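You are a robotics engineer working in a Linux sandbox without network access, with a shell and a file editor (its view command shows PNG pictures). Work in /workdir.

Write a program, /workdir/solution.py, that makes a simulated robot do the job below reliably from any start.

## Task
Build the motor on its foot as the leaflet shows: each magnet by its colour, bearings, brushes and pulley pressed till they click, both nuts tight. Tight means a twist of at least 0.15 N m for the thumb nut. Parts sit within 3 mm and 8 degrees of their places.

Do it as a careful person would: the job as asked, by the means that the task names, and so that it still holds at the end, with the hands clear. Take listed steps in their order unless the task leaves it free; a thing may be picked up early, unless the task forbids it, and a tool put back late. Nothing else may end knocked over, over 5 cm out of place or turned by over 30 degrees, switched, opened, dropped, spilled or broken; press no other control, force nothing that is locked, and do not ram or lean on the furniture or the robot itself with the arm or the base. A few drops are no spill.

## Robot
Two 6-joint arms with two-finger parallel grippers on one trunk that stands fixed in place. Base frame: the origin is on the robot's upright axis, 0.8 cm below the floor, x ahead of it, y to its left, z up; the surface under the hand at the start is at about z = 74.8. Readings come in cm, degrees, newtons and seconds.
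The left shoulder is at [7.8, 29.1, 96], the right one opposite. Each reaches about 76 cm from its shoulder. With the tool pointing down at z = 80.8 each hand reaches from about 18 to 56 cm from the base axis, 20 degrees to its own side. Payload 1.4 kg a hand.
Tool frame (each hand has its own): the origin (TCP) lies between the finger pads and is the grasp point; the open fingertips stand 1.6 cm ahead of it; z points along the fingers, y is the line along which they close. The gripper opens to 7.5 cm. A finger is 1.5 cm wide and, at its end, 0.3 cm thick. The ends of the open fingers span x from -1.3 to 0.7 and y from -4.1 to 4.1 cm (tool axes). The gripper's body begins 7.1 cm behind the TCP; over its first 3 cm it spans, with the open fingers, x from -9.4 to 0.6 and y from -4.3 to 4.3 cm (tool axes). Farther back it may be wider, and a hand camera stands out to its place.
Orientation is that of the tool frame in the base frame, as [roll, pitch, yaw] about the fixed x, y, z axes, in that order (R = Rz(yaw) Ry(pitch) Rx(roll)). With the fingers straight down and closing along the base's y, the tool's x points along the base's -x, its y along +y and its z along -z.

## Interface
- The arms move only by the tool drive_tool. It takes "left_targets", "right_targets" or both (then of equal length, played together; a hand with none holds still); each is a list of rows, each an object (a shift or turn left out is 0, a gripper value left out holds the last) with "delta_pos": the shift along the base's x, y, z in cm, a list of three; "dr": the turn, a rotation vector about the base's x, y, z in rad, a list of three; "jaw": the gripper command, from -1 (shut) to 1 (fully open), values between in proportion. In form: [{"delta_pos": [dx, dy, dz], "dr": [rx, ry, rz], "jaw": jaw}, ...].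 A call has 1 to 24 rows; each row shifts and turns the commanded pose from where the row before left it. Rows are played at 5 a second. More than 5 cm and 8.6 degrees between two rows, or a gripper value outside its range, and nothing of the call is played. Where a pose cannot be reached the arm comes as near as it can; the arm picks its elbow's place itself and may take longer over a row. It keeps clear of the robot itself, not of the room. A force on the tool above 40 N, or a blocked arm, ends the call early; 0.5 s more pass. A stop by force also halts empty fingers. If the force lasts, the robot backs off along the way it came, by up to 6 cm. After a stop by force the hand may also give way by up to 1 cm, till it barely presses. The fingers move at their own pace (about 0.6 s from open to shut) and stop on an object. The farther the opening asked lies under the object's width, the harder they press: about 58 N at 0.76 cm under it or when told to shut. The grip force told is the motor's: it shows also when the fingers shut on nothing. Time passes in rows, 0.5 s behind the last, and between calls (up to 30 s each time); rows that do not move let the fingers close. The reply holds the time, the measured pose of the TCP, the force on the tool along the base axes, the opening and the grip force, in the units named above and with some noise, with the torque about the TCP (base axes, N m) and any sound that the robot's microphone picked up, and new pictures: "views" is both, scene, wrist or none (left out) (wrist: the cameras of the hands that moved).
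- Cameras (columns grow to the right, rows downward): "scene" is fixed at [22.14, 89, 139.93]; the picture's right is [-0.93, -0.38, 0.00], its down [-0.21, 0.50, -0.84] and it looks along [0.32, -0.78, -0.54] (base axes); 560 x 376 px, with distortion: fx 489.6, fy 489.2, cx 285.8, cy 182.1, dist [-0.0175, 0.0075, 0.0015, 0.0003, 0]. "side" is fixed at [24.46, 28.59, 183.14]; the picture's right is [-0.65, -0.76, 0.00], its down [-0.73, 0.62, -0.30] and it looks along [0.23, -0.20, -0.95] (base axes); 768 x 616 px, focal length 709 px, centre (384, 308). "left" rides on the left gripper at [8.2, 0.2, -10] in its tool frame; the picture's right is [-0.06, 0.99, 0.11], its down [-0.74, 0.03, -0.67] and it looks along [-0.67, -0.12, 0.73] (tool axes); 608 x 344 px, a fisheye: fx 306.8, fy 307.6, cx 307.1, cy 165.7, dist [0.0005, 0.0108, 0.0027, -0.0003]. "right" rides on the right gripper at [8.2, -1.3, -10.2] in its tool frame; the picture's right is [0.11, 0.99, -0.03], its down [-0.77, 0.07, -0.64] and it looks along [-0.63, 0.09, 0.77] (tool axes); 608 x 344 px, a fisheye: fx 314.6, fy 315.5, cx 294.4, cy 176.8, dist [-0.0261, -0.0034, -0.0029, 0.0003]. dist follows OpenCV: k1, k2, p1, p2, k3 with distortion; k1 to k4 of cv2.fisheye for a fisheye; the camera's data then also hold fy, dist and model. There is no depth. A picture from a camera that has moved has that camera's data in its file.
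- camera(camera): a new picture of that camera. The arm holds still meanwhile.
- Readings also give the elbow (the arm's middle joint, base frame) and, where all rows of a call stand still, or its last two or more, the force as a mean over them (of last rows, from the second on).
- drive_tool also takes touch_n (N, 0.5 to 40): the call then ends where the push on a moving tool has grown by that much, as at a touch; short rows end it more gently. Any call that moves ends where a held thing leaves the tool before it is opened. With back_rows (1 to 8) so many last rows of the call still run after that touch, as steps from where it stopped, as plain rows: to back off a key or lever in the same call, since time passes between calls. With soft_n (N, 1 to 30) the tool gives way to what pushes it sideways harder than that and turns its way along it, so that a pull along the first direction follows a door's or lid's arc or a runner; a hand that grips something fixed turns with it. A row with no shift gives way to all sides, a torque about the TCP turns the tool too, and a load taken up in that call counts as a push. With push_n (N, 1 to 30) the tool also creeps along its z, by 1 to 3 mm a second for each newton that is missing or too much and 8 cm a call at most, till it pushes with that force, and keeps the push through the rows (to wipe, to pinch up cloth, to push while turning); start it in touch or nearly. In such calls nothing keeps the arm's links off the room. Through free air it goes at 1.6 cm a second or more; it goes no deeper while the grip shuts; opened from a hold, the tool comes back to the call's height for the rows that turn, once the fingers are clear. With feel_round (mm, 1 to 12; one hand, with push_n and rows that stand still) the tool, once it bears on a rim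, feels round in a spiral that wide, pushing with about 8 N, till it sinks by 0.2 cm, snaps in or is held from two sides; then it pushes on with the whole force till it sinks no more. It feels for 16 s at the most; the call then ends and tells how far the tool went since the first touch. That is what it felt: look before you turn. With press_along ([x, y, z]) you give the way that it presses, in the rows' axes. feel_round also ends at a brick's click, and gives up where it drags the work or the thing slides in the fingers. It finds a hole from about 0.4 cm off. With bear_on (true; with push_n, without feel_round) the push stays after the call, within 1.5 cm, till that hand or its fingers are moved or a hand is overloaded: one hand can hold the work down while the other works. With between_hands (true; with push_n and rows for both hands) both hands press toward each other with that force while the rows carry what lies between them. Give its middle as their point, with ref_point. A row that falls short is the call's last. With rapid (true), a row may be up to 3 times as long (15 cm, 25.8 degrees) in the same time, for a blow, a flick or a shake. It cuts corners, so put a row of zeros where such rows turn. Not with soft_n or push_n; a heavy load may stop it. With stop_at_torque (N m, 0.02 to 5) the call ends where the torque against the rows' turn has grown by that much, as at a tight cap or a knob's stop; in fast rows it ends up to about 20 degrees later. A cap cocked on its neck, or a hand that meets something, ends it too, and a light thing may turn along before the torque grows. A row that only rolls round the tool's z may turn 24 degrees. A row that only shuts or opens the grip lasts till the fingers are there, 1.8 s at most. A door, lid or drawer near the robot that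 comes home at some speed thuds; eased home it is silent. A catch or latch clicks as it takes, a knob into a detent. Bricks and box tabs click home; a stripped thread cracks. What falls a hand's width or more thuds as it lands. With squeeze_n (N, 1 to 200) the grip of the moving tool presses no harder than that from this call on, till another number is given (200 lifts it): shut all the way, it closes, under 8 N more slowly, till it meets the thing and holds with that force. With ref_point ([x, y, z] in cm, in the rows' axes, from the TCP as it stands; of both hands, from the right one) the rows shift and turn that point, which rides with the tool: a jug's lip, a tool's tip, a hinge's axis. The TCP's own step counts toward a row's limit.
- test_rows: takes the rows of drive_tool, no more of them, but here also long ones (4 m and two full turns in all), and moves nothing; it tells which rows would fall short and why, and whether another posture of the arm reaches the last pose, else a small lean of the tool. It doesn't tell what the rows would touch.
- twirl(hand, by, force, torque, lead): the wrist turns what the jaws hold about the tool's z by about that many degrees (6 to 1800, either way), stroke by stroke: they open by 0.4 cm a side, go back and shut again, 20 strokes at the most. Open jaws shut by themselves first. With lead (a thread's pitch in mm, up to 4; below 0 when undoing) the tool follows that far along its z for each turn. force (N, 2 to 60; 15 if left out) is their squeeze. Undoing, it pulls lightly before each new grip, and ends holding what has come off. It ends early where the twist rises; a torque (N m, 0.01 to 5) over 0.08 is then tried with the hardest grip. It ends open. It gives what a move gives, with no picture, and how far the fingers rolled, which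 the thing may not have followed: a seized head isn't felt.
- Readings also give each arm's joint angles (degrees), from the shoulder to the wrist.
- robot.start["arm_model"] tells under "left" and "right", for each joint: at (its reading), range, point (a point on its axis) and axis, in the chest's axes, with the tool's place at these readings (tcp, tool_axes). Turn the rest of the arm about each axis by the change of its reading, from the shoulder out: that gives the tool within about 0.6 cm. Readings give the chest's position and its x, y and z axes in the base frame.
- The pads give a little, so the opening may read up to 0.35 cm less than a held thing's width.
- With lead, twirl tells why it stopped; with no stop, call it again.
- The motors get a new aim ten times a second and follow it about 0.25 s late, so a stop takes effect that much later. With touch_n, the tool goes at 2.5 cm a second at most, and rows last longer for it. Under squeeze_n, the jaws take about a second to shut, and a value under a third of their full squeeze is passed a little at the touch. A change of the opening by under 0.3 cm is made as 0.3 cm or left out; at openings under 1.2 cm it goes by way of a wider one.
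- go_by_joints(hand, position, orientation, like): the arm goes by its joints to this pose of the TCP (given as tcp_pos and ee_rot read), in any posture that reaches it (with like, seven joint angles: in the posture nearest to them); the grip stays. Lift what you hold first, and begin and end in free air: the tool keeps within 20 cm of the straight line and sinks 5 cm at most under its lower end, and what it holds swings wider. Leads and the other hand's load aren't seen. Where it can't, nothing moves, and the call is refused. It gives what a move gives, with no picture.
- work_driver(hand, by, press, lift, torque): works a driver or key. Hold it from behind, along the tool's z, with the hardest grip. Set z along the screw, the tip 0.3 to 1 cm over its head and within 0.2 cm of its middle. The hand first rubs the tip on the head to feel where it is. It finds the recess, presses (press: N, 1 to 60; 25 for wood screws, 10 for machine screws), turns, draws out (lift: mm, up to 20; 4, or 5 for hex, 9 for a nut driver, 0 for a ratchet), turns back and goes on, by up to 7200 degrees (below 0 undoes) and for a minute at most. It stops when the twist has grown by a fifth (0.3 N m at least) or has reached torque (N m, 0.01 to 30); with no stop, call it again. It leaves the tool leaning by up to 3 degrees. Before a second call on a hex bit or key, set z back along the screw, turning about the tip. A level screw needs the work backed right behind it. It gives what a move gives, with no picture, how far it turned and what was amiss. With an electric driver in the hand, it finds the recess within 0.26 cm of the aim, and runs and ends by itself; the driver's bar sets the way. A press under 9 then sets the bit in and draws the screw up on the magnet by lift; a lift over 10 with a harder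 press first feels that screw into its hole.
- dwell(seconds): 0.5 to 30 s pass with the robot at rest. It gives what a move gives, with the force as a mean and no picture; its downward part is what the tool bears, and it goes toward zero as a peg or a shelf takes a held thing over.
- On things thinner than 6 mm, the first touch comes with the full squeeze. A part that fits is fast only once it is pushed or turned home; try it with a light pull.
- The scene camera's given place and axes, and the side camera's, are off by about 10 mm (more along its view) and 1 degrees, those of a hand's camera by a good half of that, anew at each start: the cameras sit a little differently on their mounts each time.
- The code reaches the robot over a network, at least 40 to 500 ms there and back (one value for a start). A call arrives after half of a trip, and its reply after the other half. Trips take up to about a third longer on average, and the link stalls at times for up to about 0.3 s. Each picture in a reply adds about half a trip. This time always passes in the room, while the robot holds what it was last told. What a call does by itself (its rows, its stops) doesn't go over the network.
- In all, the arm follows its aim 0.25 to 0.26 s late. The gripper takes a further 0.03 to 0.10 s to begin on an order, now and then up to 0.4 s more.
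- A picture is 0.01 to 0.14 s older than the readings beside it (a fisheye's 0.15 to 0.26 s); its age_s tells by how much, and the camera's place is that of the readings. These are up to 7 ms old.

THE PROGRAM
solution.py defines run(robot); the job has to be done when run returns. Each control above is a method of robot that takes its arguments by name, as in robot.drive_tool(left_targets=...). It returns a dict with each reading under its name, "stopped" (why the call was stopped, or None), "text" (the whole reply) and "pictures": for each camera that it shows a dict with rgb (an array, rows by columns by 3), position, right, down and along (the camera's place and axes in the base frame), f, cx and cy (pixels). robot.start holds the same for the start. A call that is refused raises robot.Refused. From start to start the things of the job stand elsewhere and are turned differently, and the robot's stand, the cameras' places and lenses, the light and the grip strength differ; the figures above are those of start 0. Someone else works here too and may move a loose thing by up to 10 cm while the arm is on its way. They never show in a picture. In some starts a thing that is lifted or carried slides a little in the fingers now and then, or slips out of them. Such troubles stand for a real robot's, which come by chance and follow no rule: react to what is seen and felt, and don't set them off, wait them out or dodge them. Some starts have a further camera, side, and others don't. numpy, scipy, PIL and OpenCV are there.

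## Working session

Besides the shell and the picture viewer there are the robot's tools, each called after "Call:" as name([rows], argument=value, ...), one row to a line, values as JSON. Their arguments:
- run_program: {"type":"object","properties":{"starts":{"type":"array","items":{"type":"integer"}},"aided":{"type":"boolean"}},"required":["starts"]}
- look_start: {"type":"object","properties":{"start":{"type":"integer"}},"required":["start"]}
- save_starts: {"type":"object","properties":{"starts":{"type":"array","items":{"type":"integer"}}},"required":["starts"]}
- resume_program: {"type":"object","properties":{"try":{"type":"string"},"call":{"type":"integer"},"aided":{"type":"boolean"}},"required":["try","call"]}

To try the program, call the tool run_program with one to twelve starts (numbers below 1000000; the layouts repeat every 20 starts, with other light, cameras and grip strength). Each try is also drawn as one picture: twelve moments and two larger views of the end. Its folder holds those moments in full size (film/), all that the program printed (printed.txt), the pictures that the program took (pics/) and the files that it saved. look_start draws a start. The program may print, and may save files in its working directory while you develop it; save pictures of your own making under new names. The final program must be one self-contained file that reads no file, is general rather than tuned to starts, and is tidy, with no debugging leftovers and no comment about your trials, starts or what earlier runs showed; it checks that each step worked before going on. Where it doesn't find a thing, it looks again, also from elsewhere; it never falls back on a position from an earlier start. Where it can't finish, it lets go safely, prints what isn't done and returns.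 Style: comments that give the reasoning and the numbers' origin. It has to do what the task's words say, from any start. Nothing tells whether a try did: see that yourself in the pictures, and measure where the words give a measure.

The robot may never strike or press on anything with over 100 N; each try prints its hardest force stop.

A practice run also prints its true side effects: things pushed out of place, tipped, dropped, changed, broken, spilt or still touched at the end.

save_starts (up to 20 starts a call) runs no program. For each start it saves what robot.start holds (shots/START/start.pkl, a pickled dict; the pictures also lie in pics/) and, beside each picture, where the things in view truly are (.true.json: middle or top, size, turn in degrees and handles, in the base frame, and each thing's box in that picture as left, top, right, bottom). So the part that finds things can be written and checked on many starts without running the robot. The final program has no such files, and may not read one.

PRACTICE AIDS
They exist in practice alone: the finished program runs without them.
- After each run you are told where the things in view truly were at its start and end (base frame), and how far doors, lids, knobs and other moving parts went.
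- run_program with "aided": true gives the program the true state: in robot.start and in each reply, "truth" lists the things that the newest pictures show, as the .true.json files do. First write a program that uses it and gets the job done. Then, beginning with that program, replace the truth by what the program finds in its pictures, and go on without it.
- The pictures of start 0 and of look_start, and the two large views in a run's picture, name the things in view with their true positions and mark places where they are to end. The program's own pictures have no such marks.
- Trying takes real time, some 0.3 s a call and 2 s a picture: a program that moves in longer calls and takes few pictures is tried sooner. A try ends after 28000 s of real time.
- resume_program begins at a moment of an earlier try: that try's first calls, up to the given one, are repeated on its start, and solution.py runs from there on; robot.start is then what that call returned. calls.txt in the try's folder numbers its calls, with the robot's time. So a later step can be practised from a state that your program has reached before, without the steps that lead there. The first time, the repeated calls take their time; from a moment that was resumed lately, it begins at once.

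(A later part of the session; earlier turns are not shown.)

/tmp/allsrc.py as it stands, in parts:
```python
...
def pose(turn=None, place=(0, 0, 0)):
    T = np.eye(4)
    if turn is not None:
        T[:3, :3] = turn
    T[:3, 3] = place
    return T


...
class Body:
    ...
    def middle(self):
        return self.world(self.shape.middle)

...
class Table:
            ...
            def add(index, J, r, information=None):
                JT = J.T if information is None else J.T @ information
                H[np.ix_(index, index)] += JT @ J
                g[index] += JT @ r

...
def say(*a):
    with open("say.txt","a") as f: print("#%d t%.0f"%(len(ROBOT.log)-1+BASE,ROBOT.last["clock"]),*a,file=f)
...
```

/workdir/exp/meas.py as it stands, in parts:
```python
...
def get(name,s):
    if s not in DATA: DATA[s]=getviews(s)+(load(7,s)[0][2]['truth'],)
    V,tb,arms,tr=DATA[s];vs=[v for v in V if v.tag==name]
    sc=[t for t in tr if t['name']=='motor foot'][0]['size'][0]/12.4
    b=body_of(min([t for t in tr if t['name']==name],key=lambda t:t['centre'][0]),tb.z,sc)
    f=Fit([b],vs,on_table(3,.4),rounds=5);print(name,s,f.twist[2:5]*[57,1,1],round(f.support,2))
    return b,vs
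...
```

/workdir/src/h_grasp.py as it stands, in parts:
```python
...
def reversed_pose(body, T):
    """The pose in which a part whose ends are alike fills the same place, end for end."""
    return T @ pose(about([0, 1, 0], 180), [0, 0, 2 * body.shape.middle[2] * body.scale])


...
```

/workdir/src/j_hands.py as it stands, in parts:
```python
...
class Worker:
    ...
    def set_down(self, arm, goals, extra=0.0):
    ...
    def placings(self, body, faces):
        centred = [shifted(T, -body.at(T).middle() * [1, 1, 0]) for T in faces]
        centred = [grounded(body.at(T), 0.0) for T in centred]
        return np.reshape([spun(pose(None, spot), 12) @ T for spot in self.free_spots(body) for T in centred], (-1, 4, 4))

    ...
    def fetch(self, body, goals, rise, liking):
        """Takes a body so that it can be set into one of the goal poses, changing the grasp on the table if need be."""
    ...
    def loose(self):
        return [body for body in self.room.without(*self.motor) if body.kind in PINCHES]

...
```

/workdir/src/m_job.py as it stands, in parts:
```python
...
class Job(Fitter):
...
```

```bash
cd /workdir && cat src/k_fitter.py src/i_watch.py; sleep 120; cat /tmp/mock_out.txt
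```

```text
# ---------------------------------------------------------------- guiding a part to its place

class Fitter(Worker):
    def tie(self, view):
        """Fits the motor's edges in a view, within what is doubtful of the view's own pose."""
        copies, lever = [body.at(body.T) for body in self.motor], np.eye(6)
        lever[3:, :3] = np.cross(np.eye(3), view.T[:3, 3] - copies[0].middle())
        doubt = lever @ np.linalg.inv(view.information) @ lever.T * 4 + spread(0.1, 0.04) ** 2
        return Fit(copies, [view], np.linalg.cholesky(doubt), self.room.without(*self.motor), 3 - view.sure, not view.sure, zoom=0.0)

    def look_at_motor(self, arm, shaken=0.0):
        """A view whose pose is tied to the motor's edges, so that errors of the table's map drop out.

        If the hand may have shaken the motor by some cm, or its edges are missed, the motor is first found anew.
        """
        view = self.look(arm)
        fit = self.tie(view)
        if view.sure and (shaken or fit.support < 0.27):
            bases = [on_table(8 * shift, shift) for shift in (max(shaken, 0.05), 0.35, 1.2)]
            wide = widening_fit(self.motor, [view], bases, self.room.without(*self.motor), 0.3)
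            if np.abs(wide.twist * [6, 6, 6, 1, 1, 1]).max() > 0.1 or wide.support < 0.27:
                say("  motor moved", wide.twist[2:5] * [57, 1, 1], "sup %.2f %.2f" % (fit.support, wide.support), wide.count, view.patches)
            fit = self.tie(view)
        if fit.support < 0.17 and fit.count > 60:
            self.views = [view]
            snap(self, "lost")
            raise Failure("the motor isn't where it was")
        view.T, view.fit = inverse(fit.change) @ view.T, fit
        arm.believe(view.T @ inverse(arm.mount))
        return view

    def find_motor(self):
        """Finds the foot anew, with all that is on it, and measures the kit's size from close by."""
        foot, others = self.motor[0], self.room.without(*self.motor)
        views = self.look_round(foot.T[:3, 3])
        if not views:
            raise Failure("there is no room to look at the motor")
        for found in Finder(self.room, views, others, foot.T[:3, 3]).collect(["foot"], self.scale):
            # Once parts hide its coloured marks, the foot looks the same after half a turn.
            flipped = len(self.motor) > 2 and found.T[:3, 0] @ foot.T[:3, 0] < 0
            change = found.T @ pose(about(UP, 180 * flipped)) @ inverse(foot.T)
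            for body in self.motor:
                body.T = change @ body.T
        fit = Fit(self.motor, views, on_table(2, 0.2), others)
        say("motor at", foot.T[:2, 3], "%.0f" % signed_angle(np.eye(3)[0], foot.T[:3, 0], UP), "sup %.2f size %.3f %.3f" % (fit.support, self.scale, fit.size), tr("foot"))
        if fit.support < 0.25:
            raise Failure("the motor isn't found")
        if len(self.motor) == 1:
            self.scale *= fit.size
            for body in self.room.bodies:
                body.scale = self.scale

    def watch(self, arm, bodies, point, known, reach, stay=True):
        """A view that adds to the known ones. Should it put the motor elsewhere, these go along."""
        before = self.motor[0].T
        for q in best_outlooks(self.room, arm, bodies, point, known, self.rng, reach, stay)[:8]:
            with contextlib.suppress(Failure):
                if q is not None:
                    self.go(arm, q, OPEN, polite=True)
                break
        new = self.look_at_motor(arm)
        for view in known:
            view.T = self.motor[0].T @ inverse(before) @ view.T
            if view.arm is not arm:
                view.arm.believe(view.T @ inverse(view.arm.mount))
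        return new

    def aim(self, arm, goal, point, care, plumb):
        """Sets the held part plumb over the pose goal(), or so that the shoulder alone lowers it there. Returns its height."""
        inside, tilt = apply(arm.hold, point), 1.0 if arm.held.shape.radius > 4 else 2.0
        for patience in (0.8, 1.1, 1.4, 1.8, 2.4, np.inf):
            T = goal()
            if is_round(arm.held):
                T = T @ pose(about(UP, signed_angle(T[:3, 0], arm.held.T[:3, 0], T[:3, 2])))
            T, way = T @ inverse(arm.hold), UP if plumb else arm.sinking(inside) / arm.sinking(inside)[2]
            miss, askew = apply(arm.tool(), inside) - apply(T, inside), np.degrees(difference(arm.tool(), T)[:3])
            height, before = miss[2], arm.q
            if max(np.linalg.norm(miss - way * height) / care, np.linalg.norm(askew) / tilt, abs(height - 0.5) / 0.2) < patience:
                break
            if height < 0.15 or np.linalg.norm(miss - way * 0.45) > 0.5:
                self.glide(arm, shifted(T, 1.3 * UP), shifted(T, 0.5 * way), free=height > 0.15)
            else:
                arm.trim(shifted(T, way * np.clip(height, 0.35, 0.6)), inside, across=care, along=0.2, tilt=tilt, tries=2)
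            if arm.q is before:
                break
            self.look_at_motor(arm)
        say("  aimed", patience, miss - way * height, "h %.2f" % height, askew)
        return height

    def sight(self, arm, target, point):
        """Measures, with both cameras, the held part and the loose part that it is to go onto."""
        body, reach, hold = arm.held, max(3.0, arm.held.shape.radius), arm.hold
        views, loose = [self.look_at_motor(arm, 0.05)], [body] + [target] * (target.kind == "armature" and self.sway > 0.3)
        for outlook in range(3):
            arm.hold, body.T = hold, arm.tool() @ hold
            views.append(self.watch(arm.other, [body, target], apply(body.T, point), views, reach, stay=not outlook))
            vague = max(np.linalg.inv(insights(self.room, views, each, apply(body.T, point), reach))[:2, :2].trace() for each in loose) ** 0.5
            fit = self.measure_hold(arm, views)
            say("  vague %.3f" % vague)
            # A part mostly stays within a millimetre of where it was taken, so more than that needs a second witness.
            if vague < 0.08 and fit.support > 0.33 and (outlook or np.linalg.norm(fit.twist[3:]) < 0.22):
                break
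        self.views = views
        if fit.support < 0.27:
            raise Failure(f"the {body.kind} isn't held as it was taken")
        if target.kind == "armature":
            if self.sway < 1:
                target.T = pose(None, self.motor[0].world([0, 0, self.motor[0].local(target.T[:3, 3])[2]]))
            basis = spread((self.sway, self.sway, 0), (0.02 * self.sway, 0.02 * self.sway, 0.05))
            fit = Fit([target], views, basis, self.room.without(target), rounds=4, pivot=target.T[:3, 3])
            say("  armature", fit.twist * [57, 57, 57, 1, 1, 1], "sup %.2f" % fit.support, target.T[:2, 2] * 57)

    def offer(self, arm, gate, target, point=(0, 0, 0), care=0.04, beyond=0.7, plumb=False):
        """Measures and aims the held part above the pose gate(), and lowers it to some cm beyond that."""
        self.glide(arm, *(shifted(gate() @ inverse(arm.hold), height * UP) for height in (1.3, 0.7)))
        self.sight(arm, target, point)
        depth = self.aim(arm, gate, point, care, plumb) + beyond
        if plumb:
            self.slide(arm, -depth * UP, 0.3, free=False)
        else:
            self.lower(arm, depth, apply(arm.hold, point))

    def enter(self, arm, gate, target, depth, seat, guided):
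        """Leads the held part into an opening, and on to a seat if there is one; gate() is its pose at the mouth.

        The shoulder alone lowers it most exactly, but on a slant, for which a part that is guided already has little room.
        """
        def is_in():
            self.look_at_motor(arm, 0.1)
            sunk = gate()[:3, 3] - arm.held.T[:3, 3]
            say("  enter", shift, "at", -sunk)
            return sunk[2] > depth and np.linalg.norm(sunk[:2]) < 0.6

        for k, shift in enumerate(((0, 0), (0, 0), (0.09, 0), (-0.09, 0), (0, 0.09), (0, -0.09))):
            self.offer(arm, lambda: shifted(gate(), [*shift, 0]), target, care=0.07 if guided else 0.04, plumb=guided and k != 1)
            snap(self, arm.held.kind)
            if not is_in():
                arm.wiggle()
                if not is_in():
                    continue
            if seat is None or self.sink(arm, seat) < 0.5:
                return
        raise Failure(f"the {arm.held.kind} doesn't go in")

    def sink(self, arm, seat):
        """Slides the held part down its guide to a pose; returns how far above that it ends.

        Each cm that it is kept from going makes some 10 N, so the stages only grow while it does go.
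        """
        height, stage, stuck = arm.held.T[2, 3] - seat[2, 3], 0.8, 0
        while stuck < 3:
            before, way = height, min(stage, height + 0.25)
            self.slide(arm, -way * UP, 0.5, free=False)
            if stuck:
                arm.wiggle()
            self.look_at_motor(arm, 0.1)
            height = arm.held.T[2, 3] - seat[2, 3]
            say("  sunk to", arm.held.T[:3, 3] - seat[:3, 3])
            if height < 0.25:
                break
            stage, stuck = (2.5 * stage, stuck) if before - height > 0.4 * way else (1.2, stuck + 1)
        return height

    def bear_down(self, arm, point, most=32):
        """Pushes down, harder and harder, at a point of the tool till something snaps home."""
        arm.push_point, touch, clicks = point, arm.q, arm.clicks
        before = apply(arm.tool(), point)
        try:
            for force in range(5, most + 1, 3):
                if arm.play([touch] * 3, push=-force * UP) or arm.clicks > clicks:
                    break
            say("  press", force, arm.force, apply(arm.tool(), point) - before)
            arm.grip()
        finally:
            arm.push_point = TIP

    def press(self, body, height, opening):
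        """Presses down on a part's top with the fingertips till something clicks."""
        tools = downward(body.world([0, 0, height]), np.arange(-180, 180, 5))
        costs = np.array([rating(self.room, arm, tools, opening, body) + travel(arm, arm.kin.solve(tools)[0]) / 10 for arm in self.arms])
        if np.isinf(costs.min()):
            raise Failure(f"no hand can press the {body.kind}")
        side, k = np.unravel_index(costs.argmin(), costs.shape)
        arm, T = self.arms[side], tools[k]
        if travel(arm, arm.kin.solve(T)[0]) > 8:
            # Till the camera has set the hand right, the fingers stand well clear of the shaft between them.
            self.go(arm, shifted(T, 1.5 * UP), 2.5 * opening)
            self.look_at_motor(arm)
            arm.trim(shifted(T, 1.5 * UP), across=0.15, along=0.4)
        arm.grip(opening)
        self.glide(arm, shifted(T, 1.3 * UP), shifted(T, 0.5 * UP))
        self.look_at_motor(arm)
        way = arm.sinking(TIP) / arm.sinking(TIP)[2]
        arm.trim(shifted(T, 0.4 * way), across=0.07, along=0.2)
        self.lower(arm, (arm.tool() - T)[2, 3] + 0.3)
        say("  touch at", apply(arm.tool(), TIP) - apply(T, TIP))
        if np.linalg.norm(apply(arm.tool() - T, TIP)) < 1.2:
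            self.bear_down(arm, TIP)
        self.slide(arm, 2 * UP)

    def click_home(self, body, seat, clicks, height, opening):
        """Presses on a part that stands in its seat's mouth till there are more clicks, and counts it to the motor."""
        body.T = shifted(seat(), 0.15 * UP)
        for _ in range(3):
            if self.clicks() <= clicks:
                self.press(body, height, opening)
        if self.clicks() <= clicks:
            if body.kind in TWO_ENDED and body.kind in self.last_seen:
                # Its ends look alike, but it only clicks one way up; and while it was lost it may have turned over.
                body.tried, body.T = True, reversed_pose(body, body.T)
            raise Failure(f"the {body.kind} doesn't click")
        body.T = seat()
        self.motor.append(body)

    def clicks(self):
        return sum(arm.clicks for arm in self.arms)

    def verify(self, arm, body, seat):
        """Sees with both cameras that a part which was let go sits in its place, and counts it to the motor."""
        for fresh in (False, True):
            body.T, views = seat, []
            for each in (arm, arm.other):
                views.append(self.watch(each, [body], body.middle(), views, body.shape.radius) if fresh else self.look_at_motor(each))
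            fit = widening_fit([body], views, (spread(1.5, 0.12), spread(5, 0.5)), self.room.without(body), 0.3)
            miss = fit.twist @ np.kron(np.eye(2), seat[:3, :3])
            self.views = views
            snap(self, "done" + body.kind)
            say("CHECK", body.kind, miss * [57, 57, 57, 1, 1, 1], "sup %.2f" % fit.support, fit.count, tr(body.kind))
            if fit.support > 0.2 and np.linalg.norm(miss[3:]) < 0.3 and np.linalg.norm(miss[:3 - is_round(body)]) < math.radians(8):
                # The can and the shield have less play in their seats than the measurement has.
                body.T = seat if body.kind in ("can", "shield") else body.T
                self.motor.append(body)
                return
        if fit.support < 0.25:
            self.forget(body)
        raise Failure(f"the {body.kind} doesn't sit in its place")


# ---------------------------------------------------------------- choosing where to look from

class Outlook:
    """What a hand's camera would see from a tool pose."""
    project = View.project

    def __init__(self, arm, tool, width):
        self.lens, self.T = arm.lens, tool @ arm.mount
        self.hands = lambda: ((tool, width), (arm.other.tool(), arm.other.width))


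def insight(view, body, others, point, reach):
    """How well (an inverse covariance) a body's edges round a point tell its place in a view."""
    eye = view.T[:3, 3]
    points, directions = body.edges(eye)
    near = np.linalg.norm(points - point, axis=1) < reach
    points, directions = points[near], directions[near]
    seen = unhidden(view, points, [b for b in others if b is not body], 0.25)
    across = unit(np.cross(points[seen] - eye, directions[seen])) * view.lens.focal[0] / np.linalg.norm(point - eye)
    # An edge is placed to 0.3 pixels at best; but a dozen points or fewer are easily laid on some other thing's edges.
    return across.T @ across / (20 + len(across)) / 0.3 ** 2 / (1 + (12 / max(len(across), 1)) ** 3)


def outlooks(room, arm, point, rng, near=21, far=35, count=9000):
    """Joint angles, well clear of everything, from which the arm's camera has a point in its picture."""
    azimuth, height = rng.uniform(0, 2 * math.pi, count), np.radians(rng.uniform(15, 70, count))
    along = np.c_[np.cos(azimuth) * np.cos(height), np.sin(azimuth) * np.cos(height), -np.sin(height)]
    right = unit(np.cross(UP, along))
    # The point is to lie in the half of the picture that the fingers leave free.
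    aside = Rotation.from_euler("ZYX", rng.uniform([-170, -34, -19], [170, 34, -3], (count, 3)), degrees=True).as_matrix()
    cameras = np.tile(np.eye(4), (count, 1, 1))
    cameras[:, :3, :3] = np.stack([right, np.cross(along, right), along], -1) @ aside
    cameras[:, :3, 3] = point - along * rng.uniform(near, far, (count, 1))
    q, margins = arm.kin.solve(cameras @ inverse(arm.mount))
    q = q[margins > 6]
    for every in (6, 1):
        balls = arm_balls(arm, q, OPEN)[:, ::-every]
        q = q[(room.gaps(balls).min(1) > 2.2) & (room.arm_gaps(arm, balls).min(1) > 1.5)]
    return q


def travel(arm, q):
    """About how many cm the hand moves on the way to joint angles."""
    return np.linalg.norm((q - arm.angles()) * LEVERS, axis=-1)


def insights(room, views, body, point, reach):
    return sum((insight(view, body, room.bodies, point, reach) for view in views), np.eye(3) / 0.3 ** 2)


def best_outlooks(room, arm, bodies, point, known, rng, reach, stay):
    """Where an arm's camera adds most to what the known views tell of the bodies' places round a point; None is to stay."""
    before = [insights(room, known, body, point, reach) for body in bodies]

    def doubt(q):
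        view, apart = Outlook(arm, arm.kin.forward(q), OPEN), room.arm_gaps(arm, arm_balls(arm, q, OPEN)).min()
        variance = sum(np.trace(np.linalg.inv(H + insight(view, body, room.bodies, point, reach))) for body, H in zip(bodies, before))
        return variance * np.interp(apart, [0.5, 1.5, 4], [100, 1.6, 1])

    found = [(doubt(q) * (1 + travel(arm, q) / 150), q) for q in outlooks(room, arm, point, rng)[:70]]
    if stay and arm.width > OPEN - 0.5:
        found.append((0.8 * doubt(arm.angles()), None))
    return [q for _, q in sorted(found, key=lambda pair: pair[0])]
```

```bash
cd /workdir && sleep 100; cat /tmp/mock_out.txt; grep -n "tried\|TWO_ENDED\|def reversed_pose" src/*.py | head -30
```

```text
src/d_shapes.py:152:        self.tried = False             # a magnet that has been tried on the foot is known end from end
src/h_grasp.py:31:TWO_ENDED = ("bearing", "spacer", "can", "pulley", "red magnet", "blue magnet")
src/h_grasp.py:45:    return body.kind in TWO_ENDED and not body.tried
src/h_grasp.py:48:def reversed_pose(body, T):
src/h_grasp.py:101:        other_end = rng.random(count) < (axis[2] < 0 if upright(body) else 0.5 * (body.kind in TWO_ENDED))
src/j_hands.py:257:        # Where three sweeps haven't helped, other headings are tried, and a far block is drawn nearer.
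src/k_fitter.py:210:            if body.kind in TWO_ENDED and body.kind in self.last_seen:
src/k_fitter.py:212:                body.tried, body.T = True, reversed_pose(body, body.T)
src/m_job.py:125:            body.tried, body.T = True, reversed_pose(body, body.T)
```

```bash
cd /workdir && sed -n 1,330p src/j_hands.py
```

```text
# ---------------------------------------------------------------- looking, picking and placing

# Postures whose pictures overlap and cover an arm's side of the table, with the fingers 15 cm or more above it.
SURVEY = np.array([[-35, 12, 92, 76, 90, 0], [-25, 42, 58, 70, 90, -80], [-10, 42, 58, 80, 110, 70], [0, 0, 110, 70, 90, 0],
                   [10, 42, 58, 75, 70, -70], [25, 45, 55, 60, 90, 0], [30, 42, 58, 75, 70, 85], [50, 25, 80, 75, 105, 90],
                   [50, 10, 95, 75, 90, 20]], float)
HAND_HEIGHT = 25.0                     # the hands start about this far above the table


class Worker:
    def __init__(self, robot):
        self.robot = robot
        self.arms = left, right = [Arm(robot, "left"), Arm(robot, "right")]
        left.other, right.other = right, left
        self.table = Table(left.reading[2, 3] - HAND_HEIGHT)
        self.room = Room(self.table)
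        self.rng = np.random.default_rng(0)
        self.motor, self.keep_free, self.bad_spots, self.flaws, self.last_seen = [], [], [], [], {}
        self.scale, self.sway, self.searches, self.doubted, self.block_drawn = None, 1.5, 0, set(), False
        self.sweeps, self.sweep_way, self.sweep_extra = 0, np.zeros(3), 0.0

    def picture(self, arm):
        reply = self.robot.camera(camera=arm.side)
        return View(arm, reply["pictures"][arm.side])

    def look(self, arm):
        view = self.picture(arm)
        self.table.register(view)
        arm.believe(view.T @ inverse(arm.mount))
        return view

    def survey(self):
        views = []
        self.arms[1].follow([SURVEY[0]])
        for arm in self.arms:
            own = []
            for q in SURVEY:
                arm.follow([q], 4.0, jaw=0)
                own.append(self.picture(arm))
            arm.follow([HOME], 4.0, jaw=OPEN)
            own.append(self.picture(arm))
            find_mount(arm, own[::3])
            views += own
        for view in views:
            view.T = view.predicted()
        self.table.calibrate(self.arms, views)
        for arm in self.arms:
            # The ranges hold for the readings, and the wrist stops 3 degrees short of their ends; half of that is in every margin.
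            arm.kin.range = arm.kin.range + arm.offset[:, None] + np.outer([0, 0, 0, 1, 1, 1], [1.5, -1.5])
        return views

    def sweep(self):
        """New views of the whole table, each from a little beside a posture of the survey."""
        views = []
        for arm in self.arms:
            self.park(arm.other)
            for q in SURVEY + self.rng.uniform(-1, 1, SURVEY.shape) * [7, 0, 0, 5, 5, 20]:
                with contextlib.suppress(Failure):
                    self.go(arm, q, 0)
                    views.append(self.look(arm))
        return views

    def look_round(self, point):
        """Views of a point from above, from up to four different sides."""
        views = []
        for arm in self.arms * 2:
            q = outlooks(self.room, arm, point, self.rng, 24, 40)
            if len(q):
                eyes = unit((arm.kin.forward(q) @ arm.mount)[:, :3, 3] - point)
                alike = sum(np.exp(6 * eyes @ unit(view.T[:3, 3] - point) - 6) for view in views)
                with contextlib.suppress(Failure):
                    self.go(arm, q[(travel(arm, q) / 60 + 2 * alike - 2 * eyes[:, 2]).argmin()], OPEN)
                    views.append(self.look(arm))
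        return views

    def missing(self):
        known = [body.kind for body in self.room.bodies]
        return [kind for kind, (_, count) in KIT.items() for _ in range(count - known.count(kind))]

    def forget(self, body):
        if body in self.room.without(*self.motor):
            self.room.bodies.remove(body)
            self.last_seen[body.kind] = np.r_[body.middle()[:2], self.table.z]

    def find_anew(self, body, *riders):
        """Looks from several sides for a loose body near where it is thought to be; its riders go along."""
        views = self.look_round(body.middle())
        found = views and Finder(self.room, views, self.room.without(body, *riders), body.middle()).collect([body.kind], self.scale)
        if not found:
            self.forget(body)
            raise Failure(f"the {body.kind} isn't found again")
        say("anew", body.kind, difference(found[0].T, body.T) * [57, 57, 57, 1, 1, 1], found[0].merit, tr(body.kind))
        for each in (*riders, body):
            each.T = found[0].T @ inverse(body.T) @ each.T

    def review(self, views):
        """Forgets the loose things that views from near by don't show in their places."""
        for body in self.room.without(*self.motor, *(arm.held for arm in self.arms)):
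            near = [view for view in views if np.linalg.norm(view.T[:3, 3] - body.middle()) < 45]
            fit = Fit([body.at(body.T)], near, on_table(2, 0.15), self.room.without(body))
            if fit.count > 25 and fit.support < 0.27:
                say("review: lost", body.kind, "%.2f" % fit.support, fit.count, body.middle(), tr(body.kind))
                self.forget(body)

    def take_stock(self, views, near=None):
        """Looks in views for what is missing: first the foot, which tells the kit's size, then the block, which may hold parts."""
        if not views:
            raise Failure("there is no room to look")
        self.review(views)
        self.searches += near is None
        finder = Finder(self.room, views, self.room.bodies, near, np.clip(self.searches, 1, 4))
        if not self.motor:
            self.motor = finder.collect(["foot"], None)
            self.room.bodies += self.motor
        if self.motor:
            self.scale = self.motor[0].scale
            for wanted in ({"block"}, KIT.keys() - {"block"}):
                new = finder.collect([kind for kind in self.missing() if kind in wanted], self.scale)
                say("found", *[f"{b.kind[:5]}{b.middle()[:2].round(1)}{b.T[2,2]:.0f}/{b.merit:.2f}" for b in new])
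                self.room.bodies += new
        self.room.map_unknown()
        return finder

    def look_for(self, kind, place):
        """Looks from close by for a missing part, which may also hang or lean on something there."""
        if kind not in self.missing() or not self.motor:
            return
        say("LOOK AGAIN", kind, self.missing(), place)
        with contextlib.suppress(Failure):
            finder = self.take_stock(self.look_round(place), place)
            if kind in self.missing() and kind != "block":
                self.room.bodies += finder.perched(kind, self.scale)
                self.room.map_unknown()

    def look_again(self):
        """Looks for missing parts where they were last seen, in the block, all over the table, and wherever their colour shows."""
        for kind, place in list(self.last_seen.items()):
            self.look_for(kind, place)
        for block in [body for body in self.room.bodies if body.kind == "block" and "brush" in self.missing()]:
            with contextlib.suppress(Failure):
                self.find_anew(block)
            self.look_for("brush", block.world([POCKET, 0, 0.6]))
        if self.missing():
            say("LOOK AGAIN", self.missing(), None)
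            finder = self.take_stock(self.sweep())
            for kind in dict.fromkeys(self.missing()):
                lost = [self.last_seen[kind], self.motor[0].T[:3, 3]] if kind in self.last_seen else []
                for place in finder.places(kind, CHANNEL[KIT[kind][0]], 2) + lost:
                    self.look_for(kind, place)

    def headroom(self, arm, T, width, polite=False):
        """How far above pose T the hand is out from between things; if polite, it stays short of the other arm."""
        heights = np.array([0, 1.5, 3, 4.5, 6, 8, 10, 12])
        q, margins = arm.kin.solve([shifted(T, height * UP) for height in heights])
        balls = arm_balls(arm, q, width)
        apart = self.room.arm_gaps(arm, balls).min(1)
        count = max(np.cumprod((margins > 3) & ((apart >= min(apart[0], 0.5)) | (not polite))).sum(), 1)
        return heights[np.minimum(self.room.gaps(balls[:count], (arm.held,)).min(1), 1.8).argmax()]

    def go(self, arm, goal, jaw=None, polite=False):
        """Moves through free air to a tool pose or to joint angles. Unless it is polite, the other arm makes way for it."""
        width = arm.width if jaw is None else jaw
        rise = self.headroom(arm, arm.tool(), arm.width, polite)
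        if rise:
            self.glide(arm, shifted(arm.tool(), rise * UP), step=1.5, polite=polite)
        T = goal if np.ndim(goal) == 2 else arm.kin.forward(goal)
        rise = self.headroom(arm, T, width, polite)
        q = arm.kin.solve([shifted(T, rise * UP), T])[0]
        free = self.room.arm_gaps(arm, arm_balls(arm, q, width)).min() > 0.5
        corners = self.room.route(arm, q[0], width) if free else None
        if corners is None and not polite:
            self.park(arm.other)
            corners = self.room.route(arm, q[0], width)
        if corners is None:
            raise Failure(f"the {arm.side} arm finds no free way")
        if np.abs(q[0] - arm.q).max() > 20:
            arm.residue = np.zeros(6)
        stopped = arm.follow(corners, jaw=jaw) or rise and arm.follow(arm.line(shifted(T, 0.8 * rise * UP), T), 1.2)
        if stopped:
            raise Failure(f"the {arm.side} arm was stopped: {stopped}")

    def park(self, arm):
        if np.abs(arm.angles() - HOME).max() > 5:
            self.go(arm, HOME, polite=True)

    def glide(self, arm, *poses, step=0.7, polite=False, **options):
        """Moves along straight lines through tool poses. Returns why it stopped early, or None."""
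        corners = arm.line(*poses)
        if not polite and self.room.arm_gaps(arm, arm_balls(arm, np.array(corners), arm.width)).min() < 0.5:
            self.park(arm.other)
        return arm.follow(corners, step, **options)

    def slide(self, arm, shift, step=1.0, **options):
        return self.glide(arm, shifted(arm.tool(), shift), step=step, **options)

    def locate(self, arm, body, turn, shift):
        """Finds a body on the table anew. It lies at a known height, so a misfit in height is the camera's."""
        view = self.look(arm)
        bases = [spread((0, 0, k * turn), (k * shift, k * shift, 0.08)) for k in (1, 3)]
        fit = widening_fit([body], [view], bases, self.room.without(body), 0.4)
        body.T = shifted(body.T, -fit.twist[5] * UP)
        arm.believe(shifted(arm.tool(), -fit.twist[5] * UP))
        return fit

    def pinch(self, grasp):
        arm, body = grasp.arm, grasp.body
        T = body.T @ inverse(grasp.hold)
        rise = min(body.corners()[:, 2].max() - apply(T, TIP)[2], 2.5) + 1.8
        self.go(arm, shifted(T, rise * UP), grasp.opening)
        fit = self.locate(arm, body, 4, 0.3)
        say("pick", body.kind, arm.side, "lean %.0f open %.1f" % (lean(arm.tool()), grasp.opening), fit.twist[2:], "sup %.2f" % fit.support)
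        # A middling match is worth one second look. With few edge points the part is hidden, and the fingers will tell.
        if fit.support < (0.23 if body.kind in self.doubted else 0.33) and fit.count > 15:
            self.doubted.add(body.kind)
            self.forget(body)
            raise Failure(f"the {body.kind} isn't where it was")
        T = body.T @ inverse(grasp.hold)
        self.glide(arm, shifted(T, (rise - 1.3) * UP), step=1.0)
        self.glide(arm, shifted(T, 0.2 * UP))
        fit = self.locate(arm, body, 1, 0.1)
        T = body.T @ inverse(grasp.hold)
        e0 = apply(T, TIP) - apply(arm.tool(), TIP)
        e1 = arm.trim(T)
        say("  refit", fit.twist[3:], "err", e0, e1)
        arm.grip(0)
        self.feel_hold(grasp)

    def scoop(self, body, block):
        """Takes a brush out of the block's round pocket and lays it on the table, or first brings it away from the wall."""
        headings, leans = (a.ravel() for a in np.meshgrid(np.arange(-180, 180, 4), np.arange(12, 49, 4)))

        def poses(depth):
            # This offset from the pocket's middle lets both edges of the tapered fingers meet its rim together.
            aside = compass(*headings) * (0.024 * leans - 0.42)[:, None]
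            return downward(block.world([POCKET, 0, 2.4 - depth]) + aside + np.outer(0.6 * np.sin(np.radians(leans)), UP), headings, leans)

        self.find_anew(body)
        # By as much as the last sweep went too far or fell short, the next one is shorter or longer.
        self.sweep_extra = np.clip(self.sweep_extra - 0.8 * (body.middle() - block.world([POCKET, 0, 0])) @ self.sweep_way, -0.5, 0.3)
        self.sweep_way = np.zeros(3)
        tools, across = poses(0.7), unit(np.cross(UP, body.T[:3, 2]))
        # Where the brush crosses the line between the fingers' deepest corners, and half its width there.
        square = tools[:, :3, 1] @ across
        offsets, halves = (body.middle() - apply(tools, CORNER)) @ across / square, 0.59 * body.scale / np.abs(square)
        # For combing, the opened hand is tilted so that one finger reaches down by the wall and the other stays above the block.
        outs, combs = np.sign(offsets)[:, None] * tools[:, :3, 1], tools.copy()
        tilts = Rotation.from_rotvec(18 * np.cross(outs, UP), degrees=True)
        combs[:, :3, :3] = tilts.as_matrix() @ tools[:, :3, :3]
        combs = shifted(combs, apply(tools - combs, CORNER) + 0.85 * outs + 3.6 * tilts.apply(outs))
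        by_wall = np.abs(offsets) > np.maximum(0.8 * body.scale - halves, 0.15)
        costs = np.array([rating(self.room, arm, tools, 2.2, block) + reach_cost(self.room, arm, poses(1.7))
                          + np.where(by_wall, rating(self.room, arm, combs, 7.2, block), 0) for arm in self.arms])
        # The fingers' wedge stands upright at a lean of about 24 degrees.
        costs += np.where(np.abs(square) > 0.6, np.abs(leans - 24) / 12 + 3 * np.abs(offsets) + 20 * halves, np.inf)
        # Where three sweeps haven't helped, other headings are tried, and a far block is drawn nearer.
        costs += 8 * (self.sweeps > 3) * np.sin(np.radians(2 * headings + self.rng.uniform(0, 360)))
        side, k = np.unravel_index(costs.argmin(), costs.shape)
        if np.isinf(costs.min()) or self.sweeps == 3 and by_wall[k] and leans[k] > 40 and not self.block_drawn:
            self.sweeps += 1
            return self.rake(block)
        arm, opening = self.arms[side], min(2 * halves[k] + 0.75, 2.05 * body.scale)
        say("scoop", arm.side, headings[k], leans[k], "square %.2f offset %.2f" % (square[k], offsets[k]), block.local(body.middle()))
        if by_wall[k]:
            self.sweeps, self.sweep_way = self.sweeps + 1, -outs[k]
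            # The more the finger leans, the thicker is the part of it that meets the brush.
            thickness = np.interp(leans[k], [36, 48], [0.2, 0.65])
            return self.comb(arm, block, inverse(block.T) @ combs[k], np.sign(offsets[k]), halves[k] + thickness - self.sweep_extra)
        self.go(arm, poses(-2.5)[k], opening)
        for depth in (-0.3, 0.6):
            self.locate(arm, block, 1.5, 0.2)
            T = shifted(poses(depth)[k], np.clip(offsets[k], -0.1, 0.1) * tools[k, :3, 1])
            self.glide(arm, T, free=depth < 0)
            e = arm.trim(T, across=0.08, along=0.25)
        self.land(arm)
        say("  at", e, block.local(apply(arm.tool(), CORNER)))
        arm.wiggle(0.2)
        # The fingers go deeper as they close.
        for width in (opening, opening - 0.32):
            arm.play([arm.command] * 2, jaw=width)
            self.land(arm)
            say("  at", arm.width, block.local(apply(arm.tool(), CORNER)))
        self.views = [self.picture(arm)]
        snap(self, "scoop")
        arm.grip(0)
        self.locate(arm, block, 2, 0.3)
        body.T = shifted(body.T, block.world([POCKET, 0, 1.0]) - body.middle())
        self.feel_hold(Grasp(arm, body, None, 1.18 * body.scale, opening, np.sign(square[k]) * across @ body.T[:3, :3]))
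        self.lift(arm)
        self.set_down(arm, self.stops(body))

    def comb(self, arm, block, T, side, end):
        """From pose T in the block's axes, a finger goes down by the pocket's wall and opens till its pad is `end` from the middle."""
        self.go(arm, shifted(block.T @ T, 3 * UP), 7.2)
        for rise in (1.0, 0.0):
            self.locate(arm, block, 1.5, 0.2)
            self.glide(arm, shifted(block.T @ T, rise * UP))
        e = arm.trim(block.T @ T, CORNER - [0, 3.6 * side, 0], along=0.2)
        # Its pad meets the wall about 1.66 from the middle, and pushes the block on by a millimetre or two.
        wall = 7.2 - 2.1 * (1.66 * block.scale + 0.15 - 0.85)
        arm.play([arm.command] * 2, jaw=wall)
        self.slide(arm, -1.2 * UP, 0.4, free=False)
        self.land(arm, CORNER - [0, wall / 2 * side, 0])
        say("  comb", e, arm.width, block.local(apply(arm.tool(), CORNER - [0, wall / 2 * side, 0])))
        self.views = [self.picture(arm)]
        snap(self, "comb")
        for share in (1 / 3, 2 / 3, 1):
            arm.play([arm.command], jaw=wall + 2.1 * share * max(1.66 * block.scale - end, 0))
        self.views = [self.picture(arm)]
        snap(self, "comb")
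        arm.grip()
        self.slide(arm, 2.5 * UP)
        self.locate(arm, block, 2, 0.3)

    def rake(self, body):
        """Draws a thing nearer with the shut fingertips over its far edge: rolled on its side, a hand reaches 6 cm farther than it pinches."""
        arm = min(self.arms, key=lambda arm: np.linalg.norm(body.middle() - arm.kin.base))
        out = unit((body.middle() - arm.kin.base) * [1, 1, 0])
        riders = [other for other in self.room.without(body) if self.bearer(other) is body]
        section = np.array([far * out + high * UP for far in np.arange(0, 8, 0.1) for high in np.arange(0, 6, 0.1)])
        edge = max(section[body.distance(body.middle() + section) < 0.05], key=lambda point: point @ (out + 1.5 * UP), default=0 * UP)
        stretched = downward(0, np.full(15, signed_angle(np.eye(3)[0], out, UP)), np.arange(27, 70, 3))
        tools = np.vstack([spun(T) for T in stretched])
        tools = shifted(tools, edge + 0.6 * out - apply(tools, CORNER))[tools[:, 2, 0] < 0]
        # The block has to stay within 5 cm of its place; and within 50 cm of a shoulder, reach isn't what is lacking.
        lengths = [3.0] * (not self.block_drawn) if body.kind == "block" else [7.5, 5.0, 3.0]
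        for length, turn in itertools.product(lengths if (body.middle() - arm.kin.base) @ out > 50 else [], (0, 25, -25)):
            pull = about(UP, turn) @ out * -length
            costs = sum(rating(self.room, arm, shifted(tools, body.middle() + share * pull), 0.0, body) for share in (0, 0.5, 1))
```

```bash
cd /workdir && sed -n 330,570p src/j_hands.py; cat /tmp/mock_out.txt
```

```text
            costs = sum(rating(self.room, arm, shifted(tools, body.middle() + share * pull), 0.0, body) for share in (0, 0.5, 1))
            track = np.array([body_balls(body) + np.r_[share * pull, 0.8] for share in np.linspace(0, 1, 8)])
            if np.isfinite(costs.min()) and not in_the_way(self.room.without(body, *self.loose()), track + [0, 0, 0, 1.2]):
                break
        else:
            self.forget(body)
            raise Failure(f"no hand can get at the {body.kind}")
        T = tools[(costs + 10 * tools[:, 2, 2]).argmin()]
        blockers = in_the_way([other for other in self.loose() if other not in (body, *riders)], track)
        if blockers and len(self.keep_free) < 2:
            return self.put_aside(blockers, np.vstack(track))
        self.go(arm, shifted(T, body.middle() + 2 * UP), 0)
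        self.locate(arm, body, 4, 0.3)
        self.glide(arm, shifted(T, body.middle() + 0.3 * UP))
        arm.trim(shifted(T, body.middle() + 0.3 * UP), along=0.3)
        self.land(arm)
        say("rake", pull, body.kind, arm.side, T[2, 2], arm.q, apply(arm.tool(), CORNER) - body.middle(), tr(body.kind))
        arm.play([arm.q] * 3, push=-2 * UP)
        self.slide(arm, pull, 0.4, free=False)
        say("  raked", apply(arm.tool(), CORNER) - body.middle())
        arm.grip()
        self.slide(arm, 3 * UP)
        self.block_drawn |= body.kind == "block"
        for each in (body, *riders):
            each.T = shifted(each.T, pull)
        self.find_anew(body, *riders)

    def feel_hold(self, grasp):
        """Checks what the shut fingers hold."""
        arm, body = grasp.arm, grasp.body
        skew, tips = signed_angle(body.T[:3, :3] @ grasp.way, arm.tool()[:3, 1], UP), apply(arm.tool(), TIP)
        body.T = pose(about(UP, skew), tips) @ shifted(body.T, -tips)
        fit = self.locate(arm, body, 3 + 0.2 * abs(skew), 0.15 + 0.005 * abs(skew))
        say("  width", arm.width, "%.2f" % grasp.width, "skew %.0f moved" % skew, fit.twist[2:], "sup %.2f" % fit.support)
        if abs(arm.width + 0.15 - grasp.width) > 0.45 or fit.support < 0.23 and fit.count > 15:
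            arm.grip(min(arm.width + 0.6, OPEN))
            self.slide(arm, 3 * UP)
            self.forget(body)
            raise Failure(f"the fingers missed the {body.kind}")
        arm.held, arm.hold, arm.grasp = body, inverse(arm.tool()) @ body.T, grasp._replace(width=arm.width + 0.15)

    def lift(self, arm):
        weight = WEIGHTS.get(arm.held.kind, 0.1) * self.scale ** 3
        arm.expect_weight(0.4 * weight)
        self.slide(arm, 3 * UP, push=weight * UP)

    def let_go(self, arm, spare, rise):
        arm.held.T, arm.held = arm.tool() @ arm.hold, None
        arm.grip(min(arm.grasp.width + spare, OPEN))
        self.slide(arm, rise * UP)

    def best_goal(self, arm, goals, extra=0.0, rise=0.0):
        """Of several poses, the one in which the part is best set down as it now sits in the fingers."""
        tools = goals @ inverse(arm.hold)
        for lift in (0.1, 0.4, 1.0):
            costs = rating(self.room, arm, shifted(tools, lift * UP), arm.grasp.opening, arm.held, rise) + extra
            if np.isfinite(costs.min(initial=np.inf)):
                return goals[costs.argmin()]
        raise Failure(f"the {arm.held.kind} can't be set down as it is held")

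    def set_down(self, arm, goals, extra=0.0):
        body = arm.held
        try:
            goal = self.best_goal(arm, goals, extra)
        except Failure:
            goal = self.best_goal(arm, *self.rough_stops(arm))
            say("ROUGH STOP")
        self.go(arm, shifted(goal @ inverse(arm.hold), 2 * UP))
        self.measure_hold(arm, [self.look(arm)])
        T = goal @ inverse(arm.hold)
        self.glide(arm, shifted(T, 0.5 * UP))
        self.land(arm)
        say("  down", difference(arm.tool(), T) * [57, 57, 57, 1, 1, 1])
        self.let_go(arm, arm.grasp.opening - arm.grasp.width, max(3.5, body.corners()[:, 2].max() - apply(T, TIP)[2]))
        body.T = resting(body, self.table.z)
        fit = self.locate(arm, body, 4, 0.4)
        say("  rests", fit.twist[2:], "sup %.2f" % fit.support, tr(body.kind))
        if fit.support < 0.3:
            self.bad_spots.append(body.middle())                   # something unseen may lie there
            self.forget(body)
            raise Failure(f"the {body.kind} didn't stay where it was set down")

    def lower(self, arm, depth, point=TIP):
        """Lowers the hand by the shoulder alone, so that no other joint breaks loose."""
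        turn = depth / -arm.sinking(point)[2]
        return arm.play([arm.q + [0, arm.band(arm.q)[1] + turn * share, 0, 0, 0, 0] for share in np.linspace(0, 1, 7)])

    def land(self, arm, point=TIP):
        """Lowers the hand, half a centimetre at a time, till something bears it."""
        for _ in range(5):
            before, turn = apply(arm.tool(), point)[2], 0.5 / -arm.sinking(point)[2]
            start = max(arm.command[1], arm.q[1] + arm.band(arm.q)[1])
            arm.play([np.r_[arm.q[0], start + turn * share, arm.q[2:]] for share in (0.3, 0.7, 1)])
            if before - apply(arm.tool(), point)[2] < 0.2:
                break

    def measure_hold(self, arm, views):
        """Finds how the part sits in the fingers: it can turn about their closing line and slide between the pads."""
        body = arm.held
        body.T = arm.tool() @ arm.hold
        basis = np.kron(np.eye(2), arm.tool()[:3, :3]) @ spread((0.7, 2.5, 0.7), (0.15, 0.05, 0.15))
        fit = widening_fit([body], views, (basis, 3 * basis), self.room.without(body), 0.38, pivot=apply(arm.tool(), TIP))
        before, arm.hold = arm.hold, inverse(arm.tool()) @ body.T
        say("  weight %.1f" % arm.push[2], "hold change", difference(arm.hold, before) * [57, 57, 57, 1, 1, 1], "sup %.2f" % fit.support, fit.count, np.sqrt(np.diag(fit.doubt)) * [57, 57, 57, 10, 10, 10])
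        return fit

    def free_spots(self, body):
        """Places on the table with much room round them: two that each arm reaches easily, and two that both reach."""
        spots = np.array([[x, y, self.table.z] for x in range(30, 54, 2) for y in range(-36, 37, 2)], float)
        room = np.min([other.distance(spots + 0.5 * UP) - 0.4 * np.ptp(other.corners()[:, 2]) for other in self.room.without(body)], 0)
        reach = np.array([np.linalg.norm((spots - arm.kin.base)[:, :2], axis=1) for arm in self.arms])
        costs = 10 / np.maximum(room - 0.6 * body.shape.radius, 0.01) + np.clip(reach.max(0) - 52, 0, 10) / 6
        costs += np.maximum(33 - reach.min(0), 0)                      # nearer to its shoulder, a leaning hand is cramped
        costs += sum(4 * (np.linalg.norm(spots - spot, axis=1) < 6) for spot in self.bad_spots[-2:])
        for balls in self.keep_free:
            low = balls[balls[:, 2] - balls[:, 3] < body.corners()[:, 2].max() + 2]
            if len(low):
                costs[(cdist(spots[:, :2], low[:, :2]) - low[:, 3]).min(1) < body.shape.radius + 1.5] = np.inf
        found = []
        for distances in (*reach, reach.max(0) - 8) * 2:
            totals = costs + np.maximum(np.abs(distances - 40) - 5, 0)
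            if totals.min() < 12:
                found.append(spots[totals.argmin()])
                costs[np.linalg.norm(spots - found[-1], axis=1) < 7] = np.inf
        return found

    def stops(self, body):
        """Poses in which the body can be laid down for a change of grasp."""
        faces = [resting(body, self.table.z)]
        if body.kind not in ("brush", "armature") and not upright(body):
            # Set on its end a little askew, a squat part rights itself; that spares the hand some of the quarter turn.
            askew = 5 if body.shape.box[1, 2] > 3 else 25
            faces += [pose(about(axis, askew + end)) for end in (0, 180)[:1 + either_end(body)]
                      for axis in compass(0, 180, 90, 270)[:2 if askew == 5 else 4]]
        return self.placings(body, faces)

    def rough_stops(self, arm):
        """Poses in which the held part touches the table anyhow, and what it costs that it has to tip from there to rest."""
        body = arm.held
        faces = downward(0, np.zeros(9), np.arange(-15, 46, 7.5)) @ arm.hold
        poses = self.placings(body, faces)
        tips = [10 * np.linalg.norm(difference(resting(body.at(T), 0.0), T)[:3]) for T in faces]
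        return poses, np.resize(np.repeat(tips, 12), len(poses))

    def placings(self, body, faces):
        centred = [shifted(T, -body.at(T).middle() * [1, 1, 0]) for T in faces]
        centred = [grounded(body.at(T), 0.0) for T in centred]
        return np.reshape([spun(pose(None, spot), 12) @ T for spot in self.free_spots(body) for T in centred], (-1, 4, 4))

    def transfer(self, body, goals, rise, liking):
        if either_end(body) and not upright(body):
            goals = np.vstack([goals, reversed_pose(body, goals)])
        if body.T[2, 2] < -0.7 and (goals[:, 2, 2] > 0.7).all():
            # A part that lies upside down is first tipped as far as a hand can, to fall on its side or the right way up.
            for tilt in range(62, 112, 7):
                sides = self.placings(body, [pose(about(axis, tilt)) for axis in compass(0, 90, 180, 270)])
                with contextlib.suppress(Failure):
                    plan = Transfer(self.room, self.arms, body, sides, self.stops(body), any_lean, 0.0, self.rng)
                    say("turn over", tilt, plan.direct)
                    plan.direct = False
                    return plan
        return Transfer(self.room, self.arms, body, goals, self.stops(body), liking, rise, self.rng)

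    def fetch(self, body, goals, rise, liking):
        """Takes a body so that it can be set into one of the goal poses, changing the grasp on the table if need be."""
        for _ in range(8):
            if either_end(body) and body.T[2, 2] < -0.7:
                body.T = reversed_pose(body, body.T)
            block = self.bearer(body)
            if body.kind == "brush" and body.T[2, 2] > 0.7 and block:
                body.T = pose(block.T[:3, :3], body.T[:3, 3])      # its slot tells how it is turned better than its small cap does
            t0 = time.time()
            try:
                plan = self.transfer(body, goals, rise, liking)
            except Failure:
                self.get_at(body)
                continue
            say("fetch", body.kind, "hops", len(plan.best_way()) // 2, "cost %.1f" % plan.onward[0], "%.1fs" % (time.time() - t0))
            arm = plan.grasp.arm
            self.pinch(plan.grasp)
            self.lift(arm)
            if not plan.direct:
                self.set_down(arm, plan.ends, plan.end_costs)
                continue
            if either_end(body) and plan.goal[2, 2] < -0.7:
                arm.hold, body.T = reversed_pose(body, arm.hold), reversed_pose(body, body.T)
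            return arm
        raise Failure(f"the {body.kind} can't be brought into a good grasp")

    def bearer(self, body):
        """The block, if a body is in it."""
        return next((block for block in self.room.without(body) if block.kind == "block" and block.covers(body.middle())), None)

    def get_at(self, body):
        """Helps where no plain grasp is found."""
        block = self.bearer(body)
        if block and np.linalg.norm(block.local(body.middle()) - [POCKET, 0, 1]) < 1.5:
            self.scoop(body, block)
        elif not self.make_room(body):
            self.rake(block or body)

    def loose(self):
        return [body for body in self.room.without(*self.motor) if body.kind in PINCHES]

    def put_aside(self, bodies, balls):
        """Moves loose parts to where they don't touch the balls."""
        self.keep_free.append(balls)
        try:
            for body in sorted(bodies, key=lambda body: body.T[0, 3]):
                goals = self.stops(body)
                if is_round(body):
                    goals = goals[goals[:, 2, 2] > 0.7]            # on its side it would roll off
                self.set_down(self.fetch(body, goals, 0.0, any_lean), goals)
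        finally:
            self.keep_free.pop()

    def make_room(self, body):
        """Clears away the few parts that most keep an arm from a body. Tells whether there were any."""
        movable, options = [other for other in self.loose() if other is not body], {}
        for arm in self.arms:
            poses, rows = trial_grasps(body, body.corners()[:, 2].min(), self.rng, 3000)
            chosen = self.rng.permutation(np.flatnonzero(np.isfinite(reach_cost(self.room, arm, poses))))[:60]
            for T, width in zip(poses[chosen], rows[chosen, 0]):
                balls = np.vstack(swollen(arm, arm_balls(arm, arm.kin.solve([T, shifted(T, 3 * UP)])[0], min(width + 1, OPEN))))
                blockers = tuple(other for other in movable if (other.distance(balls[:, :3]) - balls[:, 3]).min() < 0.3)
                if blockers and self.room.gaps(balls, (body, *movable)).min() > 0:
                    options.setdefault(blockers, []).append(balls)
        if not options or len(self.keep_free) > 2:
            return False
        blockers = max(options, key=lambda blockers: len(options[blockers]) / 4 ** len(blockers))
        say("make room", body.kind, [b.kind for b in blockers])
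        self.put_aside(blockers, options[blockers][0])
        return True
```

```bash
cd /workdir && cat > exp/flip.py <<'EOF'

FLIPS={45:'bearing',46:'pulley',48:'bearing2'}
_bring=Job.bring;_done=set()
def bring(self,kind,*a,**k):
    S=int(os.getcwd().split('_start')[1].split('_')[0]);name=kind+'2'*(kind=='bearing' and len(self.motor)>3)
    if name==FLIPS.get(S) and name not in _done:
        _done.add(name);print('practice flip',kind);say('FLIP',kind)
        bs=[b for b in self.loose() if b.kind==kind]
        b=min(bs,key=lambda b:np.linalg.norm(b.T[:2,3]-self.motor[0].T[:2,3]))
        b.tried,b.T=True,reversed_pose(b,b.T);self.last_seen[kind]=b.middle()
        goals=self.placings(b,[pose()]);self.set_down(self.fetch(b,goals,0.0,any_lean),goals);b.tried=False
    return _bring(self,kind,*a,**k)
Job.bring=bring
EOF
sleep 60; cat /tmp/mock_out.txt; ps aux | grep mock | head -3
```

```text
agent    17342  0.0  0.0   3660  2416 ?        S    18:13   0:00 xargs -P2 -I{} sh -c OMP_NUM_THREADS=1 N=2000 python3 mock.py {} > /tmp/m{}.txt 2>&1
agent    17343  0.0  0.1   5260  4236 ?        S    18:13   0:00 sh -c OMP_NUM_THREADS=1 N=2000 python3 mock.py 19 > /tmp/m19.txt 2>&1
agent    17345  0.0  0.1   5260  4232 ?        S    18:13   0:00 sh -c OMP_NUM_THREADS=1 N=2000 python3 mock.py 2 > /tmp/m2.txt 2>&1
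```

```bash
cd /workdir && sleep 45; cat /tmp/mock_out.txt; tail -2 /tmp/m19.txt | cut -c1-200; tail -2 /tmp/m2.txt | cut -c1-200
```

```text
(no output)
```

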